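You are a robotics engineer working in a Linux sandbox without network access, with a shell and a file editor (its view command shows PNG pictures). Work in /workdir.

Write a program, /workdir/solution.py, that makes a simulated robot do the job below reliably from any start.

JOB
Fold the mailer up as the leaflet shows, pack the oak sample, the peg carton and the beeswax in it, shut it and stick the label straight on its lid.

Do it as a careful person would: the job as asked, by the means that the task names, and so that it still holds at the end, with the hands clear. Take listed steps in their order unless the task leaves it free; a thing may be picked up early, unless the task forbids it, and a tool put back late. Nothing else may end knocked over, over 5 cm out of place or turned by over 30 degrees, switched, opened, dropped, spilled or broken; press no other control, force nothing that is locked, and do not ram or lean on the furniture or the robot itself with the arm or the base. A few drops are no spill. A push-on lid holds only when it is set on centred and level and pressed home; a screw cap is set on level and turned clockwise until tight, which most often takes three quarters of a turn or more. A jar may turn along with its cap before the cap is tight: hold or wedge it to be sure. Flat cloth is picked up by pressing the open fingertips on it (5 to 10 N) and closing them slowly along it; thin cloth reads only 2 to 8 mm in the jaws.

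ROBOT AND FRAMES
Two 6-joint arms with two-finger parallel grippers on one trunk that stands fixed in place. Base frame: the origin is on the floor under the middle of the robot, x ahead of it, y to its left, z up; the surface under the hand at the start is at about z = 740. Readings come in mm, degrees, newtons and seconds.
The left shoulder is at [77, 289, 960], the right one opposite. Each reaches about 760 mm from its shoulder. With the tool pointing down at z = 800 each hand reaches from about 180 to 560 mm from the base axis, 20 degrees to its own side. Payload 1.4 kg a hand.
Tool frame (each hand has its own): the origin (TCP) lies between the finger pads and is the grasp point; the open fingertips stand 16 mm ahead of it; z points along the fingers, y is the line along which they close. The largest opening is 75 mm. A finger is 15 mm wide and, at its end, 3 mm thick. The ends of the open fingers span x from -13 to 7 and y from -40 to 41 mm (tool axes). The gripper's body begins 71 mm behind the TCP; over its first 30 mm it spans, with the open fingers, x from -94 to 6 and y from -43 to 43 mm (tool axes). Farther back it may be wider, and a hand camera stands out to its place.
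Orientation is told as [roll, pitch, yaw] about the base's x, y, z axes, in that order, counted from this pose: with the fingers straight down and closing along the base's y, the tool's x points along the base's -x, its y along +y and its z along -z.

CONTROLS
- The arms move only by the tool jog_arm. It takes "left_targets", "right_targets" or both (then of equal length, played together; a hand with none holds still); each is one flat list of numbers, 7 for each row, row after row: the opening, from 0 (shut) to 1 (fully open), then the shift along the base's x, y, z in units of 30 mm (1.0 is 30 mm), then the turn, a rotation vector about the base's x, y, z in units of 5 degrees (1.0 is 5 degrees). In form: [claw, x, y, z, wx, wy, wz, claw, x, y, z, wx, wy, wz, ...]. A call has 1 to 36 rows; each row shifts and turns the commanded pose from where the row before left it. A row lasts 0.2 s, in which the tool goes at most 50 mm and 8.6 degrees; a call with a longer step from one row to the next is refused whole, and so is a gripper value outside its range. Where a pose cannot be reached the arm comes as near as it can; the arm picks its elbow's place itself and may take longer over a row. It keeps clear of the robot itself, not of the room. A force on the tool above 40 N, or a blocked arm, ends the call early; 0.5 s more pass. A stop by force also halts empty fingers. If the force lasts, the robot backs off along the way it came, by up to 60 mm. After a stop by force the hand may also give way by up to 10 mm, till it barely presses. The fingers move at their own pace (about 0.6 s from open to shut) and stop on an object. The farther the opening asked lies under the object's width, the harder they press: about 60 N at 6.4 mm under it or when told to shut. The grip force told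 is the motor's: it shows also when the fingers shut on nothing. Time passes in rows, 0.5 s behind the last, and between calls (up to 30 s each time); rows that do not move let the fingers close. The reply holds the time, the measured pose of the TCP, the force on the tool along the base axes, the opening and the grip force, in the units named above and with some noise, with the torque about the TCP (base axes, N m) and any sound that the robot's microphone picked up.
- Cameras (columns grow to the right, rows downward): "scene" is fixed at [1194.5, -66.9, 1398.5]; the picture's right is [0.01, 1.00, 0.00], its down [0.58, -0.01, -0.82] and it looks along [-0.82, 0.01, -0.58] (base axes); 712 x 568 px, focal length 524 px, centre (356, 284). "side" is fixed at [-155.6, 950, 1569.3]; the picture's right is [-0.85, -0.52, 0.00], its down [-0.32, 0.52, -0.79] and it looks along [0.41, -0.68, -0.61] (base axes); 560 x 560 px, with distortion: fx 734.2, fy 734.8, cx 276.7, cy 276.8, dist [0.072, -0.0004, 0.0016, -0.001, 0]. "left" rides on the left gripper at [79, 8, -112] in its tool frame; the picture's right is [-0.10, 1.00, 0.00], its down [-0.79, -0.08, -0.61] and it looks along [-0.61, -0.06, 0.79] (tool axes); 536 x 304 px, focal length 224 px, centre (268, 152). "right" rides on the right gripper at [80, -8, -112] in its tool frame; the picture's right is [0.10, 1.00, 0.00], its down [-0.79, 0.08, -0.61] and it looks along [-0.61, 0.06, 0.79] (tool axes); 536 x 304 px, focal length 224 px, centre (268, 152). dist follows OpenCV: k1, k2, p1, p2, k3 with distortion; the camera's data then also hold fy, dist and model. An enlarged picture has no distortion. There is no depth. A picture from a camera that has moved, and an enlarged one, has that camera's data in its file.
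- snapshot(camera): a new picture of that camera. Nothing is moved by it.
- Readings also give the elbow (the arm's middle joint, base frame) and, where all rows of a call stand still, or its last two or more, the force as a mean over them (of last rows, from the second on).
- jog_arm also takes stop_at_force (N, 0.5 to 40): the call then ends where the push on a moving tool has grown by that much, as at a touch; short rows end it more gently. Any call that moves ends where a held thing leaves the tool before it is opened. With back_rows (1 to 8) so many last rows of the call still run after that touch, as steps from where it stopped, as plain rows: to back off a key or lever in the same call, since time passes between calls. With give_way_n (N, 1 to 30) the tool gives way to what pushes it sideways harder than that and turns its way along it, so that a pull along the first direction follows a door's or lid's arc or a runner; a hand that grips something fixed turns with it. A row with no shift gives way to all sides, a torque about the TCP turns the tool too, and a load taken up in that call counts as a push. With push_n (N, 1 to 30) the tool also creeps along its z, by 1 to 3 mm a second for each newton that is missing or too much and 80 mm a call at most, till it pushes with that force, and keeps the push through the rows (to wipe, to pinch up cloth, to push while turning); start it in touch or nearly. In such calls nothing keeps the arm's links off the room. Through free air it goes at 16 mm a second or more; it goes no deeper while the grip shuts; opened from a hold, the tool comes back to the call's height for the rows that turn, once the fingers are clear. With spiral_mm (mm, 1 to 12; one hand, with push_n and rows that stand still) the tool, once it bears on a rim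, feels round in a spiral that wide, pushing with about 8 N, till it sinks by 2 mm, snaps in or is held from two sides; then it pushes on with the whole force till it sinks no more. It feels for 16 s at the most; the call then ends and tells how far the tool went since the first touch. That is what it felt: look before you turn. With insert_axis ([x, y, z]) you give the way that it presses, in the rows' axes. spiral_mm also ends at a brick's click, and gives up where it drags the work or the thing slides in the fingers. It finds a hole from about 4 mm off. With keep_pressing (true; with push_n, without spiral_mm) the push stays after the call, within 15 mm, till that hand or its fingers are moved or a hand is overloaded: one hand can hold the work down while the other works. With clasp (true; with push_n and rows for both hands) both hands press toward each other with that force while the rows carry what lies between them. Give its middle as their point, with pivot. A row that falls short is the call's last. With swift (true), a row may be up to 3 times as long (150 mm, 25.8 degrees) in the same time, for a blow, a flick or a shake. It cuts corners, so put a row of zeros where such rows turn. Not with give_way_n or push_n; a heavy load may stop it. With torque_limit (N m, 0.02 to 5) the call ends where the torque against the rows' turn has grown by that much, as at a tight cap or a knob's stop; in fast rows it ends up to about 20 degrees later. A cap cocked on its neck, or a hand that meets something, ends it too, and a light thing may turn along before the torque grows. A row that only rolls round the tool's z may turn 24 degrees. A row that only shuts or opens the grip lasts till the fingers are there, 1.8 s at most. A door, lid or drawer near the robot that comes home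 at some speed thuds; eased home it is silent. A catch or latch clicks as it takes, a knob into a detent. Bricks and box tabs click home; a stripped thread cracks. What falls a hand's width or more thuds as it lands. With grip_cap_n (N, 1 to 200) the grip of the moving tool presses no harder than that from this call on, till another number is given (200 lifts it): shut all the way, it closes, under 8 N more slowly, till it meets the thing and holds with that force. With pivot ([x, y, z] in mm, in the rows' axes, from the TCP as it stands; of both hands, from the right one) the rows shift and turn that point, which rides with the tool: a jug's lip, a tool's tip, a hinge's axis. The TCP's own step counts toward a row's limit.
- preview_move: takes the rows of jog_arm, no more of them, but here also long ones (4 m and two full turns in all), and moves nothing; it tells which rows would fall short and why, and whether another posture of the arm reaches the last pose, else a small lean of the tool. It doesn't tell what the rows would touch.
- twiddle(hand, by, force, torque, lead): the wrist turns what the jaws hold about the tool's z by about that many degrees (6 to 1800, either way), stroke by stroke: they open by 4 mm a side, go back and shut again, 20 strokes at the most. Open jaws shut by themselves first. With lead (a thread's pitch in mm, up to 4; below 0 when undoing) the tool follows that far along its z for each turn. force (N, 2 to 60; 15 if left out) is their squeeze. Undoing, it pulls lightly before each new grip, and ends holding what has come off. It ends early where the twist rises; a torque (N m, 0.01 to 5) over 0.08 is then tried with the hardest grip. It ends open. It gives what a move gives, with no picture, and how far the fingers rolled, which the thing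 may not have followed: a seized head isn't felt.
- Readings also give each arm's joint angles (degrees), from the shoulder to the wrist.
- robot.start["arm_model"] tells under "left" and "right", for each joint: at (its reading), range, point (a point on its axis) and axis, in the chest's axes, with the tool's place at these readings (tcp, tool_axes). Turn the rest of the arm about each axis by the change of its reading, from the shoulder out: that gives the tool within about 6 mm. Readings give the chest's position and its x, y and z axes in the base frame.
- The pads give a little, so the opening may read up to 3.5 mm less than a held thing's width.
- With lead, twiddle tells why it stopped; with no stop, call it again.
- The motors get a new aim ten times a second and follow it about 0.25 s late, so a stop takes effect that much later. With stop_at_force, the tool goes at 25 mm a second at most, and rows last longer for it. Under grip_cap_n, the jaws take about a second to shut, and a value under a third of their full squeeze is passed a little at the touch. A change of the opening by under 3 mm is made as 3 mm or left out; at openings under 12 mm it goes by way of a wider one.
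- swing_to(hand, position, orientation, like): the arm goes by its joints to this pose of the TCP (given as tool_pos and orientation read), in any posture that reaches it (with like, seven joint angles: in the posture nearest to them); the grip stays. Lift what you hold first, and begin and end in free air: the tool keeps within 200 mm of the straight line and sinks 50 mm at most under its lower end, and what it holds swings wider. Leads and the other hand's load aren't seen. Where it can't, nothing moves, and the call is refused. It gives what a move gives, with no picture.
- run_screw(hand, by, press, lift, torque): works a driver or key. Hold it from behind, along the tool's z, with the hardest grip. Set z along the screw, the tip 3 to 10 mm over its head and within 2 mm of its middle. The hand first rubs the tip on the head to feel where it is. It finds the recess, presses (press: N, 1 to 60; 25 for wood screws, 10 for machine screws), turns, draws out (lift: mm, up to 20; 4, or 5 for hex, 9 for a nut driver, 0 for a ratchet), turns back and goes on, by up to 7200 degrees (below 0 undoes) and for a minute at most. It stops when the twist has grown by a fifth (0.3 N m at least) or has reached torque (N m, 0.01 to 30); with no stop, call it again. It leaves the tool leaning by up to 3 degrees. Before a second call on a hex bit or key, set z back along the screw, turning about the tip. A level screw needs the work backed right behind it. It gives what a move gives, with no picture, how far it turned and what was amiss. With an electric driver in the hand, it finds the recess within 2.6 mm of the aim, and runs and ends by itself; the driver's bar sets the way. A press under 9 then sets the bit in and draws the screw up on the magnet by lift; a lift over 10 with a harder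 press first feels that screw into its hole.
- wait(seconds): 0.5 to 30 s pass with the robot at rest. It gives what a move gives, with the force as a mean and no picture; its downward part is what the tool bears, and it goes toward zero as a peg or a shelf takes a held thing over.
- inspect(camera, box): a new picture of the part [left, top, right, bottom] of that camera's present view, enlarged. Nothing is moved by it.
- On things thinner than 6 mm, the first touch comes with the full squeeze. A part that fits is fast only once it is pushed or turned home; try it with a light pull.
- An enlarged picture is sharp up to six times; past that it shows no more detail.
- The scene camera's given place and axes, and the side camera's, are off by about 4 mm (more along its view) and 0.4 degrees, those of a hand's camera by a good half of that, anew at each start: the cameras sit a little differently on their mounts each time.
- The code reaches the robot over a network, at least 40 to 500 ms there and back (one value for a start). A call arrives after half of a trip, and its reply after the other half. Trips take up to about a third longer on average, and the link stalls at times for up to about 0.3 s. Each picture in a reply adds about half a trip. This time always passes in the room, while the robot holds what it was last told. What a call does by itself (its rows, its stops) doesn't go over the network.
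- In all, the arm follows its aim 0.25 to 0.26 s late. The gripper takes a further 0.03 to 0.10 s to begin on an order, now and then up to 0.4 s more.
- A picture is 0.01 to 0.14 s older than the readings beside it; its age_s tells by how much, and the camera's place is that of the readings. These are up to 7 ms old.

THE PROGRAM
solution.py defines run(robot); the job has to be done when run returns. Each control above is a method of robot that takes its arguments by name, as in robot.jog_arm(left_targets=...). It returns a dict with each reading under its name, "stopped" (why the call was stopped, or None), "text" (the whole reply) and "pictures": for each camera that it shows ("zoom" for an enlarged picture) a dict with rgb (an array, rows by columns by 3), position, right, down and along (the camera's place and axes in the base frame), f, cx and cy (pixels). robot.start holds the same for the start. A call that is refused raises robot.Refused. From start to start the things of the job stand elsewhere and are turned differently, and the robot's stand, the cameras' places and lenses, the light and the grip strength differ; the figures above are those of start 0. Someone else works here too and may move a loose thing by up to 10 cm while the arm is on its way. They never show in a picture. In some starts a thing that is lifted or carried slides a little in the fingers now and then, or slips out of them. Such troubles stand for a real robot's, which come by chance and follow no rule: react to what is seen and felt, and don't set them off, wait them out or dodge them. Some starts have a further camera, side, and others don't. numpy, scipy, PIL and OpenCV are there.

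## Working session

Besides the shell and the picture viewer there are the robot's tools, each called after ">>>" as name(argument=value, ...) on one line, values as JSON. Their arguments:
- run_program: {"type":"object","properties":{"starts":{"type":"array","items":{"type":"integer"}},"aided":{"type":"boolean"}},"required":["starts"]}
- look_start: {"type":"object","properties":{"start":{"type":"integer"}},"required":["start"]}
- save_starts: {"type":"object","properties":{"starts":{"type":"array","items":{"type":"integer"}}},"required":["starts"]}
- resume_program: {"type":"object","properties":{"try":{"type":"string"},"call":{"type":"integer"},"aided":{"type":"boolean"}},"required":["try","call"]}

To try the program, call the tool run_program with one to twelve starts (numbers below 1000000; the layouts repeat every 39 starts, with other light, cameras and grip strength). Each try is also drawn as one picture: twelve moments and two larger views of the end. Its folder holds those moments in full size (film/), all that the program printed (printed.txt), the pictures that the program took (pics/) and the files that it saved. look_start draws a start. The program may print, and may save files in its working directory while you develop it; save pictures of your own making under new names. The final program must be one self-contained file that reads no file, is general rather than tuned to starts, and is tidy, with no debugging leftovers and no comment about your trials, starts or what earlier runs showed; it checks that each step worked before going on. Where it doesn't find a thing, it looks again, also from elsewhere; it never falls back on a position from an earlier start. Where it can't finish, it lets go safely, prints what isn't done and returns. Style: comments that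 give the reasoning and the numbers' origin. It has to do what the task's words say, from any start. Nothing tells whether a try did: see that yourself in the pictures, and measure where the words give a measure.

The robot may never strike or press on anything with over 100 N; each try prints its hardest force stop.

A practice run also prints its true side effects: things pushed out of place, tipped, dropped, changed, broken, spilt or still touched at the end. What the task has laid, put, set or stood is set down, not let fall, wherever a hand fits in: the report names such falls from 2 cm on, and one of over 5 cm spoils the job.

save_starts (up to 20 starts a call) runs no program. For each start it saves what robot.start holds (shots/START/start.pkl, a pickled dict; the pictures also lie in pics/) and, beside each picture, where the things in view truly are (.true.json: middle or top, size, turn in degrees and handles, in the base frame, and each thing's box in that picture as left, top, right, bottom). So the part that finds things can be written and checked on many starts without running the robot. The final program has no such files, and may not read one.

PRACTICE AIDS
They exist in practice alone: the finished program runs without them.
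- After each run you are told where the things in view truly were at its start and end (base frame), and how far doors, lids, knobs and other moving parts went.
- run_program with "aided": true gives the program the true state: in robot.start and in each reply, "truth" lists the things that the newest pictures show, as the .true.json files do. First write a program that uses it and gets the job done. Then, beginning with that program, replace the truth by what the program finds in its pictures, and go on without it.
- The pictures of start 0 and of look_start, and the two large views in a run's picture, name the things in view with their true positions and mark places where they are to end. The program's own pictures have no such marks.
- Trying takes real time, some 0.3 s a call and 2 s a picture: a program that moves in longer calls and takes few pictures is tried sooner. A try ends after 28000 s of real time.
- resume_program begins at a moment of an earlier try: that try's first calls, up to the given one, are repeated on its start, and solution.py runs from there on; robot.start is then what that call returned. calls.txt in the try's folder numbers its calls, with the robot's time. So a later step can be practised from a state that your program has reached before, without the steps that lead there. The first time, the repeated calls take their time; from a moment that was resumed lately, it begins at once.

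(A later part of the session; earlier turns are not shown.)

```bash
cd /workdir; cat src/a_geo.py src/b_see.py
```

```text
import re
from collections import namedtuple
from contextlib import suppress
from functools import partial

import cv2
import numpy as np
from scipy.optimize import minimize
from scipy.sparse.csgraph import dijkstra
from scipy.spatial import KDTree
from scipy.spatial.distance import cdist
from scipy.spatial.transform import Rotation

X, Y, Z = np.eye(3)
TABLE = 740.0
CARD = 3.0
HANDS = ("left", "right")


# ---------------------------------------------------------------- poses (4 x 4, mm and degrees)

def unit(v):
    return np.asarray(v, float) / np.linalg.norm(v)


def pose(R, p):
    T = np.eye(4)
    T[:3, :3], T[:3, 3] = R, p
    return T


def shift(x=0.0, y=0.0, z=0.0):
    return pose(np.eye(3), (x, y, z))


def spin(axis, degrees, about=(0, 0, 0)):
    """A turn about the line through `about` along the unit vector `axis`."""
    x, y, z = axis
    K = np.array([[0, -z, y], [z, 0, -x], [-y, x, 0]])
    R = np.eye(3) + np.sin(np.radians(degrees)) * K + (1 - np.cos(np.radians(degrees))) * K @ K
    return pose(R, about - R @ about)


def nudge(six, about):
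    """A turn by the rotation vector six[3:] about a point, then a shift by six[:3]."""
    angle = np.linalg.norm(six[3:])
    return shift(*six[:3]) @ spin(six[3:] / max(angle, 1e-12), angle, about)


def between(A, B):
    """The shift and the rotation vector that take pose A to pose B."""
    return np.r_[B[:3, 3] - A[:3, 3], Rotation.from_matrix(B[:3, :3] @ A[:3, :3].T).as_rotvec(degrees=True)]


def inverse(T):
    return pose(T[:3, :3].T, -T[:3, :3].T @ T[:3, 3])


def apply(T, points):
    return np.asarray(points, float) @ T[:3, :3].T + T[:3, 3]


def cos(degrees):
    return np.cos(np.radians(degrees))


def sin(degrees):
    return np.sin(np.radians(degrees))


# ---------------------------------------------------------------- the blank

def mirrored(half):
    return half + [(-u, v) for u, v in reversed(half)]


def blank_panels():
    """name -> (parent, point on the crease, crease axis, outline), as the blank lies flat."""
    notch = [(11 * cos(a), -127.5 + 11 * sin(a)) for a in (70, 35, 0)]
    corner = [(55 + 22 * cos(a), 283 + 22 * sin(a)) for a in (0, 22, 45, 68, 90)]
    panels = {
        "floor": (None, (0, 0), X, mirrored([(93.2, -59), (93.2, 59)])),
        "front": ("floor", (0, -59), -X, mirrored(notch + [(90.3, -127.5), (90.3, -59)])),
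        "back": ("floor", (0, 59), X, mirrored([(90.3, 59), (90.3, 128)])),
        "lid": ("back", (0, 128), X, mirrored([(82.4, 128), (82.4, 243)])),
        "tuck": ("lid", (0, 243), X, mirrored([(77, 243)] + corner)),
    }
    ear = [(90, 62), (141, 62), (144, 65), (144, 110.5), (119, 124), (90, 125.3)]
    one_side = {
        "front ear": ("front", 90, [(u, -v) for u, v in ear]),
        "back ear": ("back", 90, ear),
        "outer": ("floor", 93.2, [(93.2, -60.2), (162.3, -60.2), (162.3, 60.2), (93.2, 60.2)]),
        "top": ("outer", 162.3, [(162.3, -56.3), (169.2, -56), (169.2, 56), (162.3, 56.3)]),
        "inner": ("top", 169.2, [(169.2, -56), (235.3, -52.8), (235.3, 52.8), (169.2, 56)]),
        "wing": ("lid", 81.7, [(81.7, 130.5), (91, 131.4), (99.3, 134.6), (111.2, 142.7), (124, 155.2),
                               (136.6, 171.6), (141, 179.4), (141, 214.5), (81.7, 236)]),
    }
    for side, s in (("right", 1), ("left", -1)):
        for name, (parent, crease, outline) in one_side.items():
            parent = f"{side} {parent}" if parent in one_side else parent
            panels[f"{side} {name}"] = (parent, (s * crease, 0), -s * Y, [(s * u, v) for u, v in outline])
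    return {name: (parent, np.array([*at, CARD / 2]), axis, np.array([(u, v, CARD / 2) for u, v in outline]))
            for name, (parent, at, axis, outline) in panels.items()}


PANELS = blank_panels()
CREASES = list(PANELS)[1:]


def panel_frames(floor, angles):
    """name -> the pose that carries the flat blank's coordinates to where that panel is."""
    frames = {"floor": floor}
    for name in CREASES:
        parent, at, axis, _ = PANELS[name]
        frames[name] = frames[parent] @ spin(axis, angles.get(name, 0.0), at)
    return frames


def lineage(name):
    """The creases between the floor and a panel."""
    return [] if name == "floor" else lineage(PANELS[name][0]) + [name]


def panel_map():
    """Which panel (counted from 1) each square millimetre of the flat blank belongs to."""
    owner = np.zeros((640, 640), np.uint8)
    for k, (_, _, _, outline) in enumerate(PANELS.values()):
        cv2.fillPoly(owner, [np.round((outline[:, :2] + 320) * 8).astype(np.int32)], k + 1, shift=3)
    return owner


OWNER = panel_map()


def owner_at(points):
    ij = np.clip(np.nan_to_num(points[..., :2]) + 320.5, 0, 639).astype(int)
    return OWNER[ij[..., 1], ij[..., 0]]


def edge_samples():
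    """A point every 4 mm round each panel: its panel, place and outward normal, and whether the edge is cut."""
    panel, points, normals = [], [], []
    for k, (_, _, _, outline) in enumerate(PANELS.values()):
        following = np.roll(outline, -1, 0)
        sense = np.sign(np.cross(outline, following)[:, 2].sum())
        for a, b in zip(outline, following):
            n = max(1, int(np.linalg.norm(b - a) / 4))
            panel += [k] * n
            points += [a + (b - a) * (i + 0.5) / n for i in range(n)]
            normals += [sense * np.cross(unit(b - a), Z)] * n
    panel, points, normals = np.array(panel), np.array(points), np.array(normals)
    cut = np.ones(len(panel), bool)
    for k, (parent, at, axis, _) in enumerate(PANELS.values()):
        if parent:
            on_crease = np.linalg.norm(np.cross(points - at, axis), axis=1) < 1
            beside = owner_at(points + 2 * normals) == k + 1
            cut &= ~(on_crease & ((panel == k) | beside))
    return panel, points, normals, cut


EDGE_PANEL, EDGE_POINT, EDGE_NORMAL, EDGE_CUT = edge_samples()


def card_points(frames):
    T = np.array(list(frames.values()))[EDGE_PANEL]
    return np.einsum("nij,nj->ni", T[:, :3, :3], EDGE_POINT) + T[:, :3, 3]


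# ---------------------------------------------------------------- kinematics

REAL_JOINTS = [0, 1, 3, 4, 5, 6]


class Chain:
    """Kinematics of one arm, from the table in robot.start."""

    def __init__(self, start, hand):
        model = start["arm_model"][hand]
        chest = pose(np.array(start["chest axes"], float).T, start["chest position"])
        self.at = np.array(model["at"])[REAL_JOINTS]
        # The model is a degree or two off, and the elbow is unsteady near 14 degrees, where the arm is straight.
        self.limits = np.array(model["range"], float)[REAL_JOINTS] + (2.5, -2.5)
        self.limits[2, 0] = 22
        self.points = apply(chest, np.array(model["point"])[REAL_JOINTS])
        self.axes = np.array([unit(chest[:3, :3] @ a) for a in np.array(model["axis"])[REAL_JOINTS]])
        self.tool = chest @ pose(Rotation.from_matrix(np.array(model["tool_axes"]).T).as_matrix(), model["tcp"])

    def forward(self, q):
        """The tool's pose, and each joint's point and axis."""
        T, points, axes = np.eye(4), np.zeros((6, 3)), np.zeros((6, 3))
        for k in range(6):
            points[k], axes[k] = T[:3, :3] @ self.points[k] + T[:3, 3], T[:3, :3] @ self.axes[k]
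            T = T @ spin(self.axes[k], q[k] - self.at[k], self.points[k])
        return T @ self.tool, points, axes

    def jacobian(self, q):
        """mm and degrees at the TCP for each degree of each joint."""
        tool, points, axes = self.forward(q)
        return np.vstack([np.radians(np.cross(axes, tool[:3, 3] - points)).T, axes.T])

    def solve(self, tool, q):
        """The joint angles for a pose, sought from q on. Where a joint's range ends, the place is kept before the turn."""
        def newton(turn, free):
            weight = np.repeat([1, turn], 3)
            A = J * weight[:, None] * free
            return np.linalg.solve(A.T @ A + 0.05 * np.eye(6), A.T @ (miss * weight))

        for _ in range(40):
            miss, J = between(self.forward(q)[0], tool), self.jacobian(q)
            step = newton(4, True)
            free = np.where(step < 0, q > self.limits[:, 0], q < self.limits[:, 1])
            if not free.all():
                step = newton(1, free)
            q = np.clip(q + step / max(1, np.abs(step).max() / 20), *self.limits.T)
            if np.abs(step).max() < 0.1:
                break
        return q


# ---------------------------------------------------------------- pictures

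def balanced(rgb):
    """Takes out a camera's colour cast: the wooden table gets 0.68 of its red as blue, the card 2.2 times."""
    red, green, blue = rgb[::3, ::3].reshape(-1, 3).T + 1
    tints = []
    for ratio, kind in ((0.68, (red > 1.2 * blue) & (red > 70) & (green > 0.75 * red) & (green < 0.97 * red)),
                        (2.2, (blue > 1.65 * red) & (blue > 55) & (green > 1.25 * red))):
        if kind.mean() > 0.03:
            tints.append(np.median(blue[kind] / red[kind]) / ratio)
    tint = np.clip(np.mean(tints), 0.8, 1.25) if tints else 1.0
    return rgb * np.float32([tint ** 0.5, 1, tint ** -0.5])


class View:
    """A picture with its camera."""

    def __init__(self, picture):
        self.rgb = balanced(np.asarray(picture["rgb"]).astype(np.float32))
        axes = np.array([picture["right"], picture["down"], picture["along"]], float).T
        self.told = pose(Rotation.from_matrix(axes).as_matrix(), picture["position"])
        self.camera = self.told
        self.f = np.array([picture["f"], picture.get("fy", picture["f"])])
        self.centre = np.array([picture["cx"], picture["cy"]]) - 0.5
        self.dist = picture.get("dist")
        self.size = np.array(self.rgb.shape[1::-1])

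    def project(self, points):
        d = apply(inverse(self.camera), points)
        xy = d[..., :2] / np.maximum(d[..., 2:], 1e-3)
        if self.dist is not None:
            k1, k2, p1, p2, k3 = self.dist
            x, y = xy[..., 0], xy[..., 1]
            r2 = np.minimum(x * x + y * y, 2.0)
            k = 1 + r2 * (k1 + r2 * (k2 + r2 * k3))
            xy = np.stack([x * k + 2 * p1 * x * y + p2 * (r2 + 2 * x * x),
                           y * k + 2 * p2 * x * y + p1 * (r2 + 2 * y * y)], -1)
        return xy * self.f + self.centre

    def depth(self, points):
        return (np.asarray(points, float) - self.camera[:3, 3]) @ self.camera[:3, 2]

    def shows(self, points, margin=0):
        p = self.project(points)
        return (self.depth(points) > 30) & np.all((p >= margin) & (p <= self.size - 1 - margin), -1)


def pick(image, pixels):
    """The image's values at a table of pixels; not a number outside of it."""
    p = np.clip(pixels, -99, 9999).astype(np.float32)
    return cv2.remap(image, p[..., 0], p[..., 1], cv2.INTER_LINEAR,
                     borderMode=cv2.BORDER_CONSTANT, borderValue=(np.nan,) * 3)


def robust_step(J, misses, width, prior, start):
    """Least squares that pays little heed to misses far over `width`; `prior` pulls start + step to zero."""
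    step = np.zeros(len(start))
    for _ in range(6):
        weight = 1 / (1 + ((misses - J @ step) / width) ** 2) ** 2 / (2 * width) ** 2
        information = J.T @ (J * weight[:, None]) + prior
        step = np.linalg.solve(information, J.T @ (weight * misses) - prior @ start)
    return step, information


def nominal_mount(hand):
    s = 1 if hand == "left" else -1
    axes = [[-0.0975 * s, 0.9952, 0], [-0.7871, -0.077 * s, -0.612], [-0.6091, -0.0597 * s, 0.7908]]
    return pose(Rotation.from_matrix(np.array(axes).T).as_matrix(), (79.5, 7.75 * s, -111.35))


# A finger's outline as its camera sees it, in tool axes with y counted from the pad.
FINGER_BACK = [(6, y, z) for y, z in ((2.67, 14), (3.01, 12), (3.35, 10), (3.89, 7), (4.42, 4), (5.14, 0), (5.84, -4),
                                      (6.55, -8), (7.51, -12), (9.15, -16), (10.83, -20), (12.51, -24), (14.18, -28))]
FINGER_PAD = [(x, 0, z) for x, z in ((-8.12, 13), (-9.93, 11), (-12.52, 8), (-16.12, 4), (-19.13, 0), (-21.68, -4),
                                     (-24.24, -8), (-26.82, -12), (-29.42, -16), (-31.94, -20))]
FINGER_END = [(6, 1.5, 15.49)]


def find_mount(view, hand):
    """Where the camera truly sits in the tool's frame, from the outline of the dark, fully open fingers."""
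    nominal = nominal_mount(hand)
    bright = view.rgb.max(2)
    lines = [(np.array(line) + 37.5 * Y) * (1, s, 1) for s in (1, -1) for line in (FINGER_BACK, FINGER_PAD, FINGER_END)]
    view.camera = nominal
    normals = []
    for line, sense in zip(lines, (1, -1, 0, -1, 1, 0)):
        across = np.gradient(view.project(line), axis=0)[:, ::-1] * (1, -1) if sense else np.array([[0, -1.0]])
        normals += [unit(a) * (sense * np.sign(a[0]) or 1) for a in across]
    points, normals = np.concatenate(lines), np.array(normals)

    def pixels(error):
        view.camera = nudge(error, nominal[:3, 3]) @ nominal
        return view.project(points)

    error = np.zeros(6)
    for reach in (14, 12, 8, 4, 2):
        p = pixels(error)
        steps = np.arange(-reach - 3, reach + 3.1, 0.5)
        line = pick(bright, p[:, None] + normals[:, None] * steps[:, None])
        rise = line[:, 4:] - line[:, :-4]
        contrast = rise / (line[:, :-4] + 15)
        near = contrast[:, 3:-3].argmax(1)[:, None] + np.arange(7)
        weight = np.maximum(np.take_along_axis(rise, near, 1), 1e-3) ** 2
        misses = (weight * steps[near + 2]).sum(1) / weight.sum(1)
        J = np.stack([((pixels(error + e / 20) - p) * normals).sum(1) * 20 for e in np.eye(6)], 1)
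        clear = contrast.max(1) > 0.15
        error = error + robust_step(J[clear], misses[clear], reach / 8,
                                    np.diag(np.array([3, 3, 3, 0.2, 0.2, 0.2]) ** -2), error)[0]
    return nudge(error, nominal[:3, 3]) @ nominal, np.mean(clear & (np.abs(misses) < 0.6))


def hand_mask(view, tool, width):
    """The part of a picture that a gripper covers."""
    mask = np.zeros(view.size[::-1], np.uint8)
    blade = np.array([(7, -1, 17), (7, 4, 17), (-8, -1, 17), (7, 10, -12), (7, 31, -62), (-57, -1, -26), (7, -1, -62),
                      (-98, -1, -44), (-98, 28, -62), (-98, -1, -62)]) + width / 2 * Y
    body = [(x, y, z) for x in (7, -98) for y in (-56, 56) for z in (-60, -100)]
    for part in (blade, blade * (1, -1, 1), body):
        points = apply(tool, part)
        if view.depth(points).min() > 5:
            hull = cv2.convexHull(np.round(np.clip(view.project(points), -3000, 3000)).astype(np.int32))
            cv2.fillConvexPoly(mask, hull, 1)
    return mask


def card_votes(view):
    """At half size: 1 where a view shows blue card, -1 where it shows wood, 0 where the robot may be in the way."""
    red, _, blue = cv2.resize(view.rgb, None, fx=0.5, fy=0.5, interpolation=cv2.INTER_AREA).transpose(2, 0, 1)
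    return (blue > 1.45 * red + 3).astype(np.float32) - (red > 1.2 * blue + 3)


def silhouette(view, frames, shape):
    """The half-size pixels that the blank covers."""
    mask = np.zeros(shape, np.uint8)
    for name, frame in frames.items():
        corners = apply(frame, PANELS[name][3])
        if view.depth(corners).min() > 10:
            cv2.fillPoly(mask, [np.round(view.project(corners) * 4 - 2).astype(np.int32)], 1, shift=3)
    return mask


def first_card(frames, eye, points):
    """How far beyond each point the ray from the eye first meets the blank (mm; below 0 in front of it)."""
    nearest = np.full(len(points), np.inf)
    for k, frame in enumerate(frames.values()):
        back = inverse(frame)
        origin, rays = apply(back, eye), (points - eye) @ back[:3, :3].T
        t = (CARD / 2 - origin[2]) / np.where(np.abs(rays[:, 2]) < 1e-6, 1e-6, rays[:, 2])
        hit = (t > 0) & (owner_at(origin + rays * t[:, None]) == k + 1)
        nearest[hit] = np.minimum(nearest[hit], t[hit])
    return (nearest - 1) * np.linalg.norm(points - eye, axis=1)


class Edges:
    """The blank's edges that a view should show, and where it does show them."""

    def __init__(self, view, frames, hidden):
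        eye = view.camera[:3, 3]
        T = np.array(list(frames.values()))[EDGE_PANEL]
        middle = card_points(frames)
        out = np.einsum("nij,nj->ni", T[:, :3, :3], EDGE_NORMAL)
        sight = (eye - middle) / np.linalg.norm(eye - middle, axis=1, keepdims=True)
        facing = (sight * T[:, :3, 2]).sum(1)
        points = middle + T[:, :3, 2] * np.sign(facing)[:, None] * CARD / 2
        across = np.cross(np.cross(T[:, :3, 2], out), sight)
        across /= np.maximum(np.linalg.norm(across, axis=1, keepdims=True), 1e-9)
        across *= np.sign((across * out).sum(1))[:, None]
        scale = view.f[0] / np.maximum(view.depth(points), 1)
        # Against more card an edge shows only by its brown cut face, if that is over a pixel wide.
        gap = np.maximum(3.5, 2.5 / scale)[:, None]
        bare = np.isinf(first_card(frames, eye, points + across * gap))
        cut_width = -CARD * np.sign(facing) * (across * T[:, :3, 2]).sum(1) * scale
        keep = view.shows(points, 4) & (np.abs(facing) > 0.17) & (first_card(frames, eye, points) > -4)
        keep &= bare | (EDGE_CUT & (cut_width > 1.2))
        pixels = view.project(points)
        ij = np.clip(np.round(pixels), 0, view.size - 1).astype(int)
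        keep &= hidden[ij[:, 1], ij[:, 0]] == 0
        self.panel, self.points, self.bare = EDGE_PANEL[keep], points[keep], bare[keep]
        self.pixels = pixels[keep]
        along = view.project(self.points + np.cross(T[keep, :3, 2], out[keep]) / 10) - self.pixels
        normal = along[:, ::-1] * (1, -1) / np.maximum(np.linalg.norm(along, axis=1, keepdims=True), 1e-9)
        # Pixels along the normal for each millimetre that a point moves along x, y and z.
        slope = np.stack([((view.project(self.points + e / 10) - self.pixels) * normal).sum(1) * 10 for e in (X, Y, Z)], 1)
        sense = np.sign((slope * across[keep]).sum(1))[:, None]
        self.normal, self.scale = normal * sense, np.linalg.norm(slope, axis=1)
        self.across = slope * sense / self.scale[:, None]

    def search(self, view, reach):
        """For each point, how many mm outward the nearest end of the blue lies, and whether there is one in reach."""
        n = int(min(self.scale.max() * reach, 100)) + 8
        steps = np.arange(-n, n + 1)
        line = pick(view.rgb, self.pixels[:, None] + self.normal[:, None] * steps[:, None])
        # Wood and cut edges have 0.68 of their red as blue, so this is near zero on both.
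        blue = line[..., 2] - 0.68 * line[..., 0]
        card = line[..., 2] > 1.45 * line[..., 0] + 3
        warm = line[..., 0] > 1.12 * line[..., 2] + 2
        k = np.arange(3, len(steps) - 7)
        level = np.where(self.bare, 0.5, 0.62)[:, None] * (blue[:, k - 2] + blue[:, k - 3]) / 2
        edge = card[:, k - 2] & card[:, k - 3] & (blue[:, k] >= level) & (blue[:, k + 1] < level)
        # Grey beyond an edge is the robot in front of the card; but behind the raised lid there may be anything.
        warm |= ~card & (self.bare & (self.points[:, 2] > TABLE + 100))[:, None]
        edge &= np.where(self.bare[:, None], warm[:, k + 2] | warm[:, k + 4] | warm[:, k + 7],
                         warm[:, k + 1] | warm[:, k + 2] | card[:, k + 4] | card[:, k + 7])
        distance = np.where(edge, np.abs(steps[k] + 0.5), np.inf)
        best, rows = distance.argmin(1), np.arange(len(distance))
        a, b = blue[rows, k[best]], blue[rows, k[best] + 1]
        offset = steps[k[best]] + (a - level[rows, best]) / np.maximum(a - b, 1e-3)
        found = distance.min(1) < np.maximum(self.scale * reach, 2)
        return np.where(found, offset, 0) / self.scale, found
```

```bash
cd /workdir; cat src/c_world.py src/d_move.py
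```

```text
# ---------------------------------------------------------------- what is known

class World:
    """A Kalman filter over the errors of both arms, the fixed cameras, the mailer's place and its creases."""

    def __init__(self, start):
        self.chains = {hand: Chain(start, hand) for hand in HANDS}
        spread = {"mailer": [30, 30, 10], "creases": [0.2] * len(CREASES)}
        for hand in HANDS:
            spread[hand, "joints"] = [1, 1.5, 1.5, 3, 3, 3]
            spread[hand, "base"] = [10, 10, 8, 0.7, 0.7, 0.7]
            spread[hand, "tool"] = [1, 1, 1]
            spread[hand, "sag"] = [0.15, 0.15, 0.2]
            spread[hand, "play"] = [0.04, 0.03, 0.03, 0.07, 0.07, 0.07]
            spread[hand, "drift"] = DRIFT
        for camera in ("scene", "side"):
            spread[camera] = [5, 5, 5, 0.4, 0.4, 0.4]
        ends = np.cumsum([len(s) for s in spread.values()])
        self.at = {key: np.arange(end - len(s), end) for (key, s), end in zip(spread.items(), ends)}
        self.x = np.zeros(ends[-1])
        self.P = np.diag(np.concatenate(list(spread.values())) ** 2.0)
        for hand in HANDS:
            self.x[self.at[hand, "sag"]] = (0.28, 0.1, 0.42)
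            self.x[self.at[hand, "play"]] = (-0.14, -0.02, 0, -0.03, -0.04, -0.08)
        self.mounts = {hand: nominal_mount(hand) for hand in HANDS}
        self.last_seen_at = {hand: self.chains[hand].at for hand in HANDS}

    def floor(self):
        x, y, yaw = self.x[self.at["mailer"]]
        return shift(x, y, TABLE) @ spin(Z, yaw)

    def angles(self):
        return dict(zip(CREASES, self.x[self.at["creases"]]))

    def frames(self):
        return panel_frames(self.floor(), self.angles())

    def reset(self, index, values, spread):
        self.x[index] = values
        self.P[index, :] = self.P[:, index] = 0
        self.P[index, index] = np.square(spread)

    def index(self, crease):
        return self.at["creases"][CREASES.index(crease)]

    def expect(self, crease, angle, spread):
        self.reset([self.index(crease)], angle, spread)

    def loosen(self, mm, degrees):
        """The mailer may have slid by about that much."""
        index = self.at["mailer"]
        self.P[index, index] += np.square([mm, mm, degrees])

    def sag(self, hand, q):
        """What each of the three pitch joints bears: the reach of the next joint's middle, in units of 250 mm."""
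        tool, points, axes = self.chains[hand].forward(q)
        middles = np.array([points[3], (points[3] + points[5]) / 2, (points[5] + tool[:3, 3]) / 2])
        return np.cross(middles - points[1:4], -Z) @ axes[1] / (250, 250, 100)

    def correction(self, hand, q, way):
        """The pose that carries the tool from where it is read to where it is."""
        chain, x, at = self.chains[hand], self.x, self.at
        error = x[at[hand, "joints"]] + x[at[hand, "drift"]] + x[at[hand, "play"]] * way
        error[1:4] += x[at[hand, "sag"]] * self.sag(hand, q)
        return (nudge(x[at[hand, "base"]], chain.points[0]) @ chain.forward(q + error)[0]
                @ shift(*x[at[hand, "tool"]]) @ inverse(chain.forward(q)[0]))

    def place(self, view):
        """Sets the view's camera; returns a point and how the camera moves about it with each unknown."""
        A = np.zeros((6, len(self.x)))
        if view.name not in HANDS:
            about = view.told[:3, 3]
            view.camera = nudge(self.x[self.at[view.name]], about) @ view.told
            A[:, self.at[view.name]] = np.eye(6)
            return about, A
        hand, chain = view.name, self.chains[view.name]
        tool = self.correction(hand, view.q, view.way) @ view.told @ inverse(nominal_mount(hand))
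        view.camera = tool @ self.mounts[hand]
        J = chain.jacobian(view.q)
        A[:, self.at[hand, "joints"]] = A[:, self.at[hand, "drift"]] = J
        A[:, self.at[hand, "sag"]] = J[:, 1:4] * self.sag(hand, view.q)
        A[:, self.at[hand, "play"]] = J * view.way
        A[:, self.at[hand, "base"]] = np.eye(6)
        A[:3, self.at[hand, "base"][3:]] = np.radians(np.cross(np.eye(3), tool[:3, 3] - chain.points[0])).T
        A[:3, self.at[hand, "tool"]] = tool[:3, :3]
        return tool[:3, 3], A

    def wander(self, hand, q):
        """The part of an arm's error that no model holds fades as the arm leaves the place where it was seen."""
        kept = 0.8 * np.exp(-np.linalg.norm(q - self.last_seen_at[hand]) / 60)
        index = self.at[hand, "drift"]
        self.x[index] *= kept
        self.P[index, :] *= kept
        self.P[:, index] *= kept
        self.P[index, index] += (1 - kept ** 2) * np.square(DRIFT)
        self.last_seen_at[hand] = q

    def misses(self, view, reach):
        """How far the view's edges lie from where they are expected, and how the unknowns move them."""
        about, A = self.place(view)
        frames = self.frames()
        edges = Edges(view, frames, view.hidden)
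        if len(edges.points) == 0:
            return edges, np.zeros((0, len(self.x))), np.zeros(0), np.zeros(0, bool)
        misses, found = edges.search(view, reach)
        points, across = edges.points, edges.across
        J = -np.hstack([across, np.radians(np.cross(points - about, across))]) @ A
        J[:, self.at["mailer"]] = np.c_[across[:, :2], np.radians(np.cross(points - frames["floor"][:3, 3], across)[:, 2])]
        for k, name in enumerate(CREASES):
            _, at, axis, _ = PANELS[name]
            rides = np.array([name in lineage(panel) for panel in PANELS])[edges.panel]
            moment = np.radians(np.cross(points - apply(frames[name], at), across)) @ frames[name][:3, :3] @ axis
            J[:, self.at["creases"][k]] = moment * rides
        return edges, J, misses, found

    def search(self, views, choices):
        """Tries the values of each group of unknowns in turn, and keeps those whose silhouette covers most card.
        Scores are in square millimetres; each degree or millimetre off the expected value costs 4."""
        votes = [card_votes(view) * (2 * view.depth(self.floor()[:3, 3]) / view.f[0]) ** 2 for view in views]
        expected = self.x.copy()

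        def score(index, values):
            self.x[index] = values
            frames = self.frames()
            for view in views:
                self.place(view)
            return (sum(np.sum(vote * silhouette(view, frames, vote.shape)) for view, vote in zip(views, votes))
                    - 4 * np.abs(values - expected[index]).max())

        for index, rows in choices * min(len(choices), 3):
            self.x[index] = max([self.x[index], *rows], key=partial(score, index))

    def fit(self, views, reaches=(12, 8, 5, 3, 2, 2)):
        """Moves the unknowns till the blank's edges lie on those in the views. Returns the share that does."""
        for view in views:
            if view.name in HANDS:
                self.wander(view.name, view.q)
        before, prior = self.x.copy(), np.linalg.inv(self.P)
        for reach in reaches:
            parts = [self.misses(view, reach) for view in views]
            J, misses, found = (np.concatenate([part[k] for part in parts]) for k in (1, 2, 3))
            step, information = robust_step(J[found], misses[found], reach / 3, prior, self.x - before)
            self.x = self.x + step
        self.P = np.linalg.inv(information)
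        for view in views:
            self.place(view)
        good = found & (np.abs(misses - J @ step) < 1.2)
        return good.sum(), len(good)


DRIFT = [0.08, 0.1, 0.1, 0.2, 0.2, 0.2]


# ---------------------------------------------------------------- moving

OPEN = 75.0
ROW = 0.2
# Degrees that each joint gives for a newton metre.
GIVE = np.array([0.72, 0.72, 0.72, 5.7, 5.7, 5.7])


class Hindered(Exception):
    """A step did not go as it should."""


class Aim:
    """Where a hand is to be: its true pose, its opening, and the force that it is to put on the tool point `at`."""

    def __init__(self, tool, width, force=(0, 0, 0), at=(0, 0, 16)):
        self.tool, self.width, self.force, self.at = tool, width, np.array(force, float), np.array(at, float)

    def moved(self, T):
        return Aim(T @ self.tool, self.width, T[:3, :3] @ self.force, self.at)

    def but(self, width=None, force=None):
        return Aim(self.tool, self.width if width is None else width, self.force if force is None else force, self.at)

    def drawn_back(self, by):
        return self.moved(shift(*-by * self.tool[:3, 2]))

    def mirrored(self):
        flip = np.diag([-1.0, 1, 1, 1]) @ self.tool @ np.diag([1.0, -1, 1, 1])
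        return Aim(flip, self.width, self.force * (-1, 1, 1), self.at * (1, -1, 1))

    def toward(self, other, share):
        tool = nudge(between(self.tool, other.tool) * share, self.tool[:3, 3]) @ self.tool
        return Aim(tool, other.width, self.force + (other.force - self.force) * share, other.at)


def aim(point, camera, lean=(0, 0), width=0.0, force=(0, 0, 0), at=(0, 0, 16)):
    """The hand with its point `at` on `point`, fingers down, the camera's side toward the bearing `camera`,
    and its top leant toward +u and then toward +v by `lean`."""
    turn = spin(-X, lean[1]) @ spin(Y, lean[0]) @ spin(Z, camera) @ spin(X, 180)
    return Aim(shift(*point) @ turn @ shift(*-np.array(at, float)), width, force, at)


def fingertip(width, finger=0):
    """The corners of a fingertip (+1 or -1 along the tool's y), or of both (0)."""
    sides = [s * (width / 2 + y) for s in ([finger] if finger else [1, -1]) for y in (0, 4.5)]
    return np.array([(x, y, 16.3) for x in (-8.5, 7) for y in sides])


def touch(point, way, camera, lean=(0, 0), width=0.0, force=(0, 0, 0), finger=0):
    """As `aim`, with the fingertip that leads along `way` just touching the plane across it at `point`."""
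    corners = fingertip(width, finger)
    middle = corners.mean(0)
    turn = aim(point, camera, lean).tool[:3, :3]
    ahead = ((corners - middle) @ turn.T @ way).max()
    return aim(np.array(point) - ahead * np.array(way), camera, lean, width, force, middle)


def finger_skin(width, finger):
    """Points on the edges of a finger's last 44 mm (or of both fingers'), from its outline in the pictures."""
    z = np.arange(16.3, -28, -1.5)
    slope, back = np.interp(-z, (-16.3, 0, 20, 33), (-8.5, -19.5, -32, -48)), np.interp(-z, (-16.3, 0, 12, 28), (4.5, 5.5, 8, 14))
    return np.concatenate([np.c_[x + 0 * z, s * (width / 2 + y) + 0 * z, z] for s in ([finger] if finger else [1, -1])
                           for x, y in ((7, 0), (7, back), (-8.5, back), (slope, 0), (slope, 4.5))])


def against(panel, frame, spot, camera, lean, width=0.0, finger=0, force=(0, 0, 0)):
    """The hand with its fingertip behind `spot` of a panel, so near that the finger touches the outer face.
    `force` is told in the flat blank's axes."""
    tip = fingertip(width, finger).mean(0)
    hand = aim(apply(frame, (*spot, 0)), camera, lean, width, frame[:3, :3] @ force, tip)
    skin = apply(inverse(frame) @ hand.tool, finger_skin(width, finger))
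    over = skin[owner_at(skin) == list(PANELS).index(panel) + 1, 2].max()
    return hand.moved(shift(*-over * frame[:3, 2]))


def hooked(frame, edge, inward, camera, lean, tip, overlap=0.0, along=0.0, across=0.0, width=0.0):
    """The hand with its point `tip` reaching `overlap` past a panel's edge, behind its outer face. It pushes
    `along` the panel (`inward` from the edge) and `across` it."""
    inward, normal = frame[:3, :3] @ inward, frame[:3, 2]
    hand = aim(apply(frame, (*edge, 0)), camera, lean, width, along * inward + across * normal, tip)
    fingers = hand.tool[:3, 2]
    return hand.moved(shift(*overlap * (fingers if fingers @ normal < 0 else inward)))


class Arm:
    """Turns aims into rows. The joints stick till the command leads them by a certain angle, which is learnt."""

    def __init__(self, world, hand, start):
        self.world, self.hand, self.chain = world, hand, world.chains[hand]
        self.lead = np.outer([-1, 1], [0.3, 1.0, 0.8, 0.6, 0.6, 0.4])
        self.way, self.adrift = np.zeros(6), False
        self.read(start)
        self.command, self.aim, self.aim_q = self.told, Aim(self.tool(), OPEN), self.q

    def read(self, reply):
        turn = Rotation.from_euler("xyz", reply[self.hand + "_orientation"], degrees=True).as_matrix()
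        self.told = pose(turn @ np.diag([-1.0, 1, -1]), reply[self.hand + "_tool_pos"])
        self.q = self.chain.solve(self.told, np.array(reply[self.hand + "_joint angles"])[REAL_JOINTS])
        self.width = reply[self.hand + "_width"]
        self.force = np.array(reply[self.hand + "_contact_force"])

    def tool(self):
        return self.world.correction(self.hand, self.q, self.way) @ self.told

    def torques(self, q, goal):
        wrench = np.r_[goal.force, np.cross(goal.tool[:3, :3] @ goal.at, goal.force) * np.radians(1)]
        return wrench @ self.chain.jacobian(q) / np.radians(1) / 1000

    def row(self, goal):
        q = self.aim_q
        for _ in range(2):
            q = self.chain.solve(inverse(self.world.correction(self.hand, q, self.way)) @ goal.tool, q)
        load = GIVE * self.torques(q, goal)
        change = q - self.aim_q + 0.3 * (load - GIVE * self.torques(self.aim_q, self.aim))
        self.way = np.clip(self.way + change / 0.1, -1, 1)
        lead = self.lead.mean(0) + (self.lead[1] - self.lead[0]) / 2 * self.way + load
        command = self.chain.forward(np.clip(q + lead, *self.chain.limits.T))[0]
        # The robot refuses to come near its crossbar; leaning away about the fingertips gains 2 mm a degree.
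        for _ in range(15):
            if off_body(hand_points(command[None], OPEN)[0]).min() > 6:
                break
            command = spin(Y, 1, apply(command, (0, 0, 16))) @ command
        step = between(self.command, command)
        self.command, self.aim, self.aim_q = command, goal, q
        n = int(max(np.linalg.norm(step[:3]) / 48, np.linalg.norm(step[3:]) / 8.3)) + 1
        return [[goal.width / OPEN, *(step[:3] / n / 30), *(step[3:] / n / 5)]] * n

    def learn(self):
        lead = self.chain.solve(self.command, self.q) - self.q
        for side, moved in enumerate((self.way < -0.99, self.way > 0.99)):
            self.lead[side, moved] += 0.7 * np.clip(lead - self.lead[side], -0.8, 0.8)[moved]

    def restart(self):
        """Lets the next move set out from where the hand is, not from where it was to be."""
        self.aim, self.aim_q = Aim(self.tool(), self.aim.width), self.q


class Rig:
    """The robot, as told in the world's true frame."""

    def __init__(self, robot):
        self.robot = robot
        self.world = World(robot.start)
        self.arms = {hand: Arm(self.world, hand, robot.start) for hand in HANDS}
        self.carrying, self.clicks, self.curled, self.offsets = None, 0, {}, dict.fromkeys(HANDS, 0)
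        self.fixed = [name for name in robot.start["pictures"] if name not in HANDS]
        for hand in HANDS:
            self.world.mounts[hand] = find_mount(View(robot.start["pictures"][hand]), hand)[0]

    def call(self, tool, **arguments):
        return getattr(self.robot, tool)(**arguments)

    def play(self, paths, speed, rest=0, **options):
        """Takes each hand through its aims (the hands' n-th aims together) at `speed` mm a second."""
        marks, last = [], {hand: self.arms[hand].aim for hand in paths}
        for k in range(max(map(len, paths.values()))):
            ends, count = {hand: path[min(k, len(path) - 1)] for hand, path in paths.items()}, 1
            for hand, end in ends.items():
                change = between(last[hand].tool, end.tool)
                length = max(np.linalg.norm(change[:3]), np.linalg.norm(change[3:]) * 3,
                             np.linalg.norm(end.force - last[hand].force) * 2)
                count = max(count, length / (speed * ROW), np.linalg.norm(change[3:]) / 7.5)
            count = int(np.ceil(count - 0.05))
            marks += [{hand: last[hand].toward(end, (i + 1) / count) for hand, end in ends.items()} for i in range(count)]
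            last = ends
        return self.send(marks + [last] * rest, int(speed <= 70), options)

    def send(self, marks, jolts, options):
        """Plays the marks in calls of about 30 rows. It goes on where card slips from the jaws that was only being bent,
        after so many `jolts` of card that snaps through, and till rows have fallen short by 12 mm in all."""
        slack = 12
        while marks:
            rows, ends, states = {hand: [] for hand in marks[0]}, [0], [self.states()]
            while len(ends) <= len(marks) and ends[-1] < 30:
                for hand, mark in marks[len(ends) - 1].items():
                    rows[hand] += self.arms[hand].row(mark)
                ends.append(max(map(len, rows.values())))
                states.append(self.states())
                for made in rows.values():
                    made += [[made[-1][0]] + [0] * 6] * (ends[-1] - len(made))
            try:
                reply = self.call("jog_arm", **options, **{
                    hand + "_targets": [float(x) for row in made for x in row] for hand, made in rows.items()})
            except self.robot.Refused as refusal:
                self.states(states[0])
                raise Hindered(str(refusal)) from None
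            self.clicks += reply.get("heard", "").count("click")
            done, stop = len(ends) - 1, reply["stopped"]
            short = re.search(r"row (\d+): .*short by ([\d.]+) mm and ([\d.]+) deg", reply["text"])
            if short and not stop:
                done = np.searchsorted(ends, int(short[1]))
                self.states(states[done])
                slack -= float(short[2]) + float(short[3]) if int(short[1]) in ends else np.inf
            for hand, arm in self.arms.items():
                arm.read(reply)
                arm.adrift |= bool(short) and hand in rows
            if stop or slack < 0:
                holding = {hand: arm.aim for hand, arm in self.arms.items() if hand not in rows and arm.aim.force.any()}
                for hand in HANDS if stop else rows:
                    self.arms[hand].command, self.arms[hand].adrift = self.arms[hand].told, True
                    self.arms[hand].restart()
                jolts -= "force on the tool" in (stop or "")
                if self.carrying or jolts < 0 or not re.search("left the tool|force on the tool", stop or ""):
                    raise Hindered(stop or "a pose is out of reach")
                done = min(np.searchsorted(ends, int(re.search(r"row (\d+)", stop)[1])), len(marks) - 1)
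                marks = [{**mark, **holding} for mark in marks]
            marks = marks[done:]
        return reply

    def states(self, earlier=()):
        """All that is known of the arms; an earlier such state is first restored."""
        for arm, state in zip(self.arms.values(), earlier):
            vars(arm).update(state)
        return [dict(vars(arm)) for arm in self.arms.values()]

    def go(self, speed=170, within=None, **paths):
        """Through free air; with `within`, it corrects till the fingertips are so many mm from the last aims."""
        for _ in range(4):
            for hand in paths:
                self.arms[hand].restart()
            self.play(paths, speed, rest=1 if within else 0)
            for hand in paths:
                self.arms[hand].learn()
            paths = {hand: path[-1:] for hand, path in paths.items() if within and np.linalg.norm(
                apply(self.arms[hand].tool(), path[-1].at) - apply(path[-1].tool, path[-1].at)) > within}
            if not paths:
                break

    def anchor(self, hand):
        """A stop leaves the commanded pose unknown; in free air, a swing to where the hand is sets it anew."""
        arm = self.arms[hand]
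        turn = Rotation.from_matrix(arm.told[:3, :3] @ np.diag([-1.0, 1, -1])).as_euler("xyz", degrees=True)
        arm.command, arm.adrift = arm.told, False
        arm.read(self.call("swing_to", hand=hand, position=arm.told[:3, 3].tolist(), orientation=turn.tolist()))

    def push(self, speed=50, rest=0, **options):
        """In touch with something: the lag tells nothing about the joints' friction then."""
        return self.play({hand: options.pop(hand) for hand in HANDS if hand in options}, speed, rest, **options)

    def steady_view(self, hand):
        """A nearly straight arm goes on settling for a second, by degrees that the readings don't show."""
        self.arms[hand].read(self.call("wait", seconds=1.2))
        return self.view(hand)

    def view(self, name, picture=None):
        view = View(picture or self.call("snapshot", camera=name)["pictures"][name])
        view.name = name
        if name in HANDS:
            view.q, view.way = self.arms[name].q, self.arms[name].way
        self.world.place(view)
        view.hidden = np.maximum(*(hand_mask(view, arm.tool(), arm.width) for arm in self.arms.values()))
        return view

    def look(self, *names, **options):
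        return self.world.fit([self.view(name) for name in names], **options)
```

```bash
cd /workdir; cat src/e_work.py src/f_find.py
```

```text
# ---------------------------------------------------------------- folding

def hinge(crease, angle):
    _, at, axis, _ = PANELS[crease]
    return spin(axis, angle, at)


def steps(first, last, size=14):
    return np.linspace(first, last, int(abs(last - first) / size) + 2)


def blend(x, knots, *rows):
    """Each row's value at x, of values told at the knots."""
    return [np.interp(x, knots, row) for row in rows]


def raised_to(hand, z):
    return hand.moved(shift(z=max(z - apply(hand.tool, hand.at)[2], 0)))


OTHER = {"left": "right", "right": "left"}
NOTHING = np.zeros(3)
# A right fit finds 35 to 80 % of the edges (the arms hide the rest), a wrong one under 15 %.
FITS = 0.27
PARKED = aim((200, -10, 100), 0, (20, 0), OPEN)


class Worker(Rig):
    """Moves about the mailer. All are told in its frame, as for the right hand; the left mirrors them."""

    def require(self, holds, complaint):
        if not holds:
            raise Hindered(complaint)

    def placed(self, hand, aims):
        return [(a.mirrored() if hand == "left" else a).moved(self.world.floor()) for a in aims]

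    def own(self, hand):
        """The hand's last aim, as the moves tell it."""
        last = self.arms[hand].aim.moved(inverse(self.world.floor()))
        return last.mirrored() if hand == "left" else last

    def lag(self, hand):
        """How far the hand is from its last aim, as the moves tell it."""
        arm = self.arms[hand]
        lag = self.world.floor()[:3, :3].T @ (apply(arm.tool(), arm.aim.at) - apply(arm.aim.tool, arm.aim.at))
        return lag * (-SIDE[hand], 1, 1)

    def angle(self, crease):
        return self.world.angles()[crease]

    def panel(self, hand, name, changed=()):
        """A panel's frame as the hand's moves tell it, with some creases at other angles than now."""
        angles = {crease.replace(hand, "right") if hand in crease else crease.replace("right", "left"): angle
                  for crease, angle in self.world.angles().items()}
        return panel_frames(np.eye(4), {**angles, **dict(changed)})[name]

    def move(self, hand, *aims, **options):
        self.go(**options, **{hand: self.placed(hand, aims)})

    def press(self, hand, *aims, speed=50, rest=0, **options):
        return self.play({hand: self.placed(hand, aims)}, speed, rest, **options)

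    def insist(self, hand, path, lacking=NOTHING, speed=45):
        """Follows a path under a load that is only roughly known. What the hand lacks at the end is added to the
        command, up to 15 mm, and returned."""
        arm = self.arms[hand]
        for _ in range(3):
            self.play({hand: [one.moved(shift(*lacking)) for one in path]}, speed, 1)
            path = path[-1:]
            miss = apply(path[0].tool, path[0].at) - apply(arm.tool(), path[0].at)
            if np.linalg.norm(miss) < 3:
                break
            lacking = np.clip(lacking + 0.8 * miss, -15, 15)
        return lacking

    def route(self, hand, goal, height):
        """A way through the air with the fingertips at least so high. It follows the joints, which keeps them in range."""
        arm = self.arms[hand]
        ends = [raised_to(end, TABLE + height) for end in (arm.aim.but(force=NOTHING), goal)]
        first, last = postures(hand, np.array([end.tool for end in ends]))[0]
        path = ends[:1]
        for share in np.linspace(0, 1, int(np.abs(last - first).max() / 25) + 2)[1:-1]:
            path.append(Aim(arm.chain.forward(first + (last - first) * share)[0], goal.width))
            tool = path[-1].tool
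            tool[2, 3] = ends[0].toward(ends[1], share).tool[2, 3]
            while off_body(hand_points(tool[None], OPEN)[0]).min() < 20:
                tool[0, 3] += 8
        return path + [ends[1], goal]

    def travel(self, hand, goal, height, **options):
        self.go(**{hand: self.route(hand, goal, height)}, **options)

    def park(self, *hands):
        paths = {}
        for hand in hands:
            now, (goal,) = self.arms[hand].aim.but(force=NOTHING), self.placed(hand, [PARKED])
            change = between(now.tool, goal.tool)
            if np.linalg.norm(change[3:]) > 110:
                paths[hand] = self.route(hand, goal, 105)
            elif np.abs(change).max() > 4 or now.width < OPEN:
                paths[hand] = [raised_to(now, TABLE + 105), goal]
        if paths:
            self.go(**paths)
        for hand in hands:
            if self.arms[hand].adrift:
                self.anchor(hand)

    def survey(self, ranges=(), slid=3, cameras=HANDS):
        """Looks how the mailer lies. `ranges` tell between which angles the creases that were worked on may be,
        or, for several creases together, list their angles."""
        self.reckon([self.view(name) for name in cameras], dict(ranges), slid)

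    def reckon(self, views, ranges, slid):
        world, tries = self.world, []
        before = world.x.copy(), world.P.copy()
        creases = [([world.index(key)], steps(*span, 2.5)[:, None]) if isinstance(key, str) else
                   ([world.index(crease) for crease in key], span) for key, span in ranges.items()]
        for reach in sorted({slid, max(slid, 25), 60, 120, 220}):
            world.x, world.P = before[0].copy(), before[1].copy()
            for view in views:
                world.place(view)
            world.search(views, [([index], world.x[index] + np.linspace(-span, span, 15 if reach < 40 else 29)[:, None])
                                 for index, span in zip(world.at["mailer"], (reach, reach, min(reach / 2, 40))) if reach > 5] + creases)
            for index, _ in creases:
                world.reset(index, world.x[index], 4)
            world.loosen(min(reach, 20), min(reach, 20) / 3)
            good, sought = world.fit(views)
            tries.append((good / max(sought, 60), world.x, world.P))
            if tries[-1][0] > FITS:
                break
        share, x, P = max(tries, key=lambda tried: tried[0])
        world.x, world.P = (x, P) if share > FITS / 2 else before
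        self.require(share > FITS / 2, "the mailer does not look as it should")
        self.require(abs(flat((x - before[0])[world.at["mailer"]])) < slid + 30, "the mailer has been moved")

    def holds(self, hand):
        return self.arms[hand].aim.force.any()

    def hold(self, hand, spot, camera, lean, width=0, force=22):
        """Presses the mailer on the table with the fingertips."""
        down = touch((*spot, CARD), -Z, camera, lean, width)
        self.move(hand, down.moved(shift(z=105)), down.moved(shift(z=6)))
        self.press(hand, down, down.but(force=-force * Z), speed=70)

    def let_go(self, hand):
        self.press(hand, self.own(hand).but(force=NOTHING), speed=100)
        self.park(hand)

    def pinch(self, hand, around, grip, thickness=CARD):
        around = around.but(34, NOTHING)
        self.move(hand, around.moved(shift(0, -20, 70)), around, within=2)
        self.press(hand, around.but(0), rest=9, grip_cap_n=grip); self.show("pinched", hand)
        self.require(0.8 < self.arms[hand].width < thickness + 3, "the card is not in the jaws")

    def unpinch(self, hand):
        loose = self.own(hand).but(force=NOTHING)
        self.press(hand, loose, speed=100)
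        self.press(hand, loose.but(30), rest=2, grip_cap_n=200)
        tip = apply(loose.tool, (0, 0, 16))
        away = max(np.degrees(np.arcsin(-loose.tool[1, 2])), 0)
        out = np.array([0, -30, 40]) - (0, -30, 40) @ loose.tool[:3, 1] * loose.tool[:3, 1]
        self.move(hand, loose.but(30).moved(shift(*out) @ spin(X, away, tip)))
        self.park(hand)


# ---------------------------------------------------------------- finding things

SIDE = {"left": 1, "right": -1}
WIDE_REACHES = (30, 30, 20, 20, 12, 8, 5, 3, 2, 2)


def flat(points):
    return np.asarray(points)[..., 0] + 1j * np.asarray(points)[..., 1]


def solid(places, z):
    return np.stack(np.broadcast_arrays(np.real(places), np.imag(places), z), -1)


def bearing(z):
    return np.degrees(np.angle(z))


def heading(degrees):
    return np.exp(1j * np.radians(degrees))


def grid(middle, half_x, half_y, cell):
    return middle + np.arange(-half_x, half_x + 0.1, cell)[:, None] + 1j * np.arange(-half_y, half_y + 0.1, cell)


def ramp(x, zero, one):
    return np.clip((x - zero) / (one - zero), 0, 1)


CELL = 4
TABLE_GRID = grid(500, 400, 720, CELL)


def sample(view, image, places, z):
    """What an image of a view shows of places at the height z; not a number where it shows nothing of them."""
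    points = solid(places, z)
    pixels = view.project(points)
    pixels[view.depth(points) < 30] = -9
    values = pick(image, pixels)
    values[pick(np.float32(view.hidden), pixels) > 0] = np.nan
    return values


def tones(view):
    """The logarithms of brightness, red over green and green over blue, each counted from the table's own."""
    red, green, blue = np.log(cv2.GaussianBlur(view.rgb, (0, 0), 0.7) + 3).transpose(2, 0, 1)
    image = np.dstack([green, red - green, green - blue])
    seen = sample(view, image, grid(450, 200, 500, 10), TABLE).reshape(-1, 3)
    wood = seen[(np.abs(seen[:, 1] - 0.22) < 0.17) & (seen[:, 2] > 0.12) & (seen[:, 1] + seen[:, 2] > 0.25)]
    return (image - (np.median(wood, 0) if len(wood) > 30 else np.nan)).transpose(2, 0, 1)


def mosaic(views, looks, places, z, sharpness=2):
    """The mean of a look over all views, at places; near and steep views count most. Returns their number, too."""
    total, weights, count = 0, 1e-9, 0
    for view in views:
        values = sample(view, np.float32(looks(*np.float32(view.tones))), places, z)
        rise = view.camera[2, 3] - z
        weight = (view.f[0] * rise / (np.abs(places - flat(view.camera[:3, 3])) ** 2 + rise ** 2)) ** sharpness
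        seen = np.isfinite(values)
        total, weights, count = total + np.nan_to_num(values) * weight, weights + weight * seen, count + seen
    return np.float32(total / weights), count


# Sheen takes redness and yellowness from the table in the ratio 0.6, so red - 0.6 yellow is a hue.
def looks_like_table(light, red, yellow):
    return ramp(np.abs(red), 0.08, 0.05) * ramp(np.abs(yellow), 0.13, 0.08) * ramp(light, -1.1, -0.8)


def looks_unlike_card(light, red, yellow):
    return ramp(red + yellow, -0.7, -0.4)


def looks_like_paper(light, red, yellow):
    return ramp(light, -0.7, -0.2) * ramp(yellow, -0.06, -0.14) * ramp(red + yellow, -0.9, -0.7)


def looks_like_oak(light, red, yellow):
    return ramp(red - 0.6 * yellow, 0.02, 0.07) * ramp(light, 0.1, -0.1) - 2 * ramp(red, 0.2, 0.35)


def looks_like_carton(light, red, yellow):
    return ramp(red, 0.2, 0.35) * 1.3 + 0.7 * looks_like_paper(light, red, yellow)


def looks_like_wax(light, red, yellow):
    return ramp(red - 0.6 * yellow, -0.06, -0.18) * ramp(yellow, -0.3, -0.18)


def looks_like_label(light, red, yellow):
    return 0.7 * looks_like_paper(light, red, yellow) + 0.5 * ramp(light, -1.2, -0.3)


class Thing:
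    """Something with a known outline: its size, its corners' radius, its look, the least score that counts as a find
    (halfway between what the thing and what the rest of the table score), and where it was last found."""

    def __init__(self, name, size, corner, looks, least, base=0.0):
        self.name, self.size, self.corner, self.looks, self.least = name, np.array(size), corner, looks, least
        self.place, self.yaw, self.base = None, 0.0, base

    def frame(self):
        return shift(self.place.real, self.place.imag, TABLE + self.base) @ spin(Z, self.yaw)

    def beyond(self, places, place, yaw):
        """How far outside of the outline places are."""
        local = (places - place) / heading(yaw)
        x, y = np.abs(local.real) - self.size[0] / 2 + self.corner, np.abs(local.imag) - self.size[1] / 2 + self.corner
        return np.hypot(np.maximum(x, 0), np.maximum(y, 0)) + np.minimum(np.maximum(x, y), 0) - self.corner

    def pattern(self, places, place, yaw, blur):
        """Weights that give 1 for a look that is 1 inside of the outline and 0 round it."""
        beyond = self.beyond(places, place, yaw)
        weights = -beyond * np.exp(-(beyond / blur) ** 2 / 2)
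        return np.float32(np.where(beyond < 0, weights / weights[beyond < 0].sum(), -weights / weights[beyond >= 0].sum()))

    def seek(self, views, likely):
        """The best match, with the places of the table's grid weighted by `likely`: its score, place and yaw."""
        level = TABLE + self.base + self.size[2] / 2
        image = mosaic(views, self.looks, TABLE_GRID, level, 1)[0]
        found = []
        for yaw in range(0, 180 if self.corner < 20 else 1, 9):
            scores = cv2.filter2D(image, -1, self.pattern(grid(0, 76, 76, CELL), 0, yaw, 8)) * likely
            found.append((scores.max(), yaw, TABLE_GRID.flat[scores.argmax()]))
        score, yaw, place = max(found, key=lambda match: match[0])
        places = grid(place, 80, 80, 1.25)
        image = mosaic(views, self.looks, places, level)[0]
        x, y, yaw = minimize(lambda p: -np.sum(image * self.pattern(places, p[0] + 1j * p[1], p[2], 5 if self.size[2] else 2.5)),
                             (place.real, place.imag, yaw), method="Nelder-Mead", options=dict(
                                 initial_simplex=np.r_[np.zeros((1, 3)), 3 * np.eye(3)] + (place.real, place.imag, yaw),
                                 xatol=0.1, fatol=1e-3)).x
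        return score, x + 1j * y, yaw


def seek_blank(views):
    """Slides and turns the flat blank's outline over the blue that the views show. Returns its share, x, y and yaw."""
    places = grid(400, 552, 648, 6)
    red, _, blue = np.moveaxis([sample(view, view.rgb, places, TABLE + CARD) for view in views], -1, 0)
    votes = np.float32(np.tanh((blue > 1.45 * red + 3).sum(0) - (red > 1.2 * blue + 3).sum(0)))
    found = []
    for yaw in range(-180, 180, 4):
        inside = np.float32(owner_at(solid(grid(0, 342, 342, 6) / heading(yaw), 0)) > 0)
        pattern = 2 * inside - cv2.dilate(inside, np.ones((9, 9)))
        _, top, _, (j, i) = cv2.minMaxLoc(cv2.matchTemplate(votes, pattern, cv2.TM_CCORR))
        found.append((top / np.abs(pattern).sum(), places[i + 57, j + 57].real, places[i + 57, j + 57].imag, yaw))
    return max(found)


def the_goods():
    return [Thing("oak sample", (95, 52, 16), 0, looks_like_oak, 0.35),
            Thing("peg carton", (85, 50, 16), 0, looks_like_carton, 0.48),
            Thing("beeswax", (54, 54, 17), 27, looks_like_wax, 0.35)]


def the_label():
    return Thing("label", (76, 100, 0), 0, looks_like_label, 0.47, 75)
```

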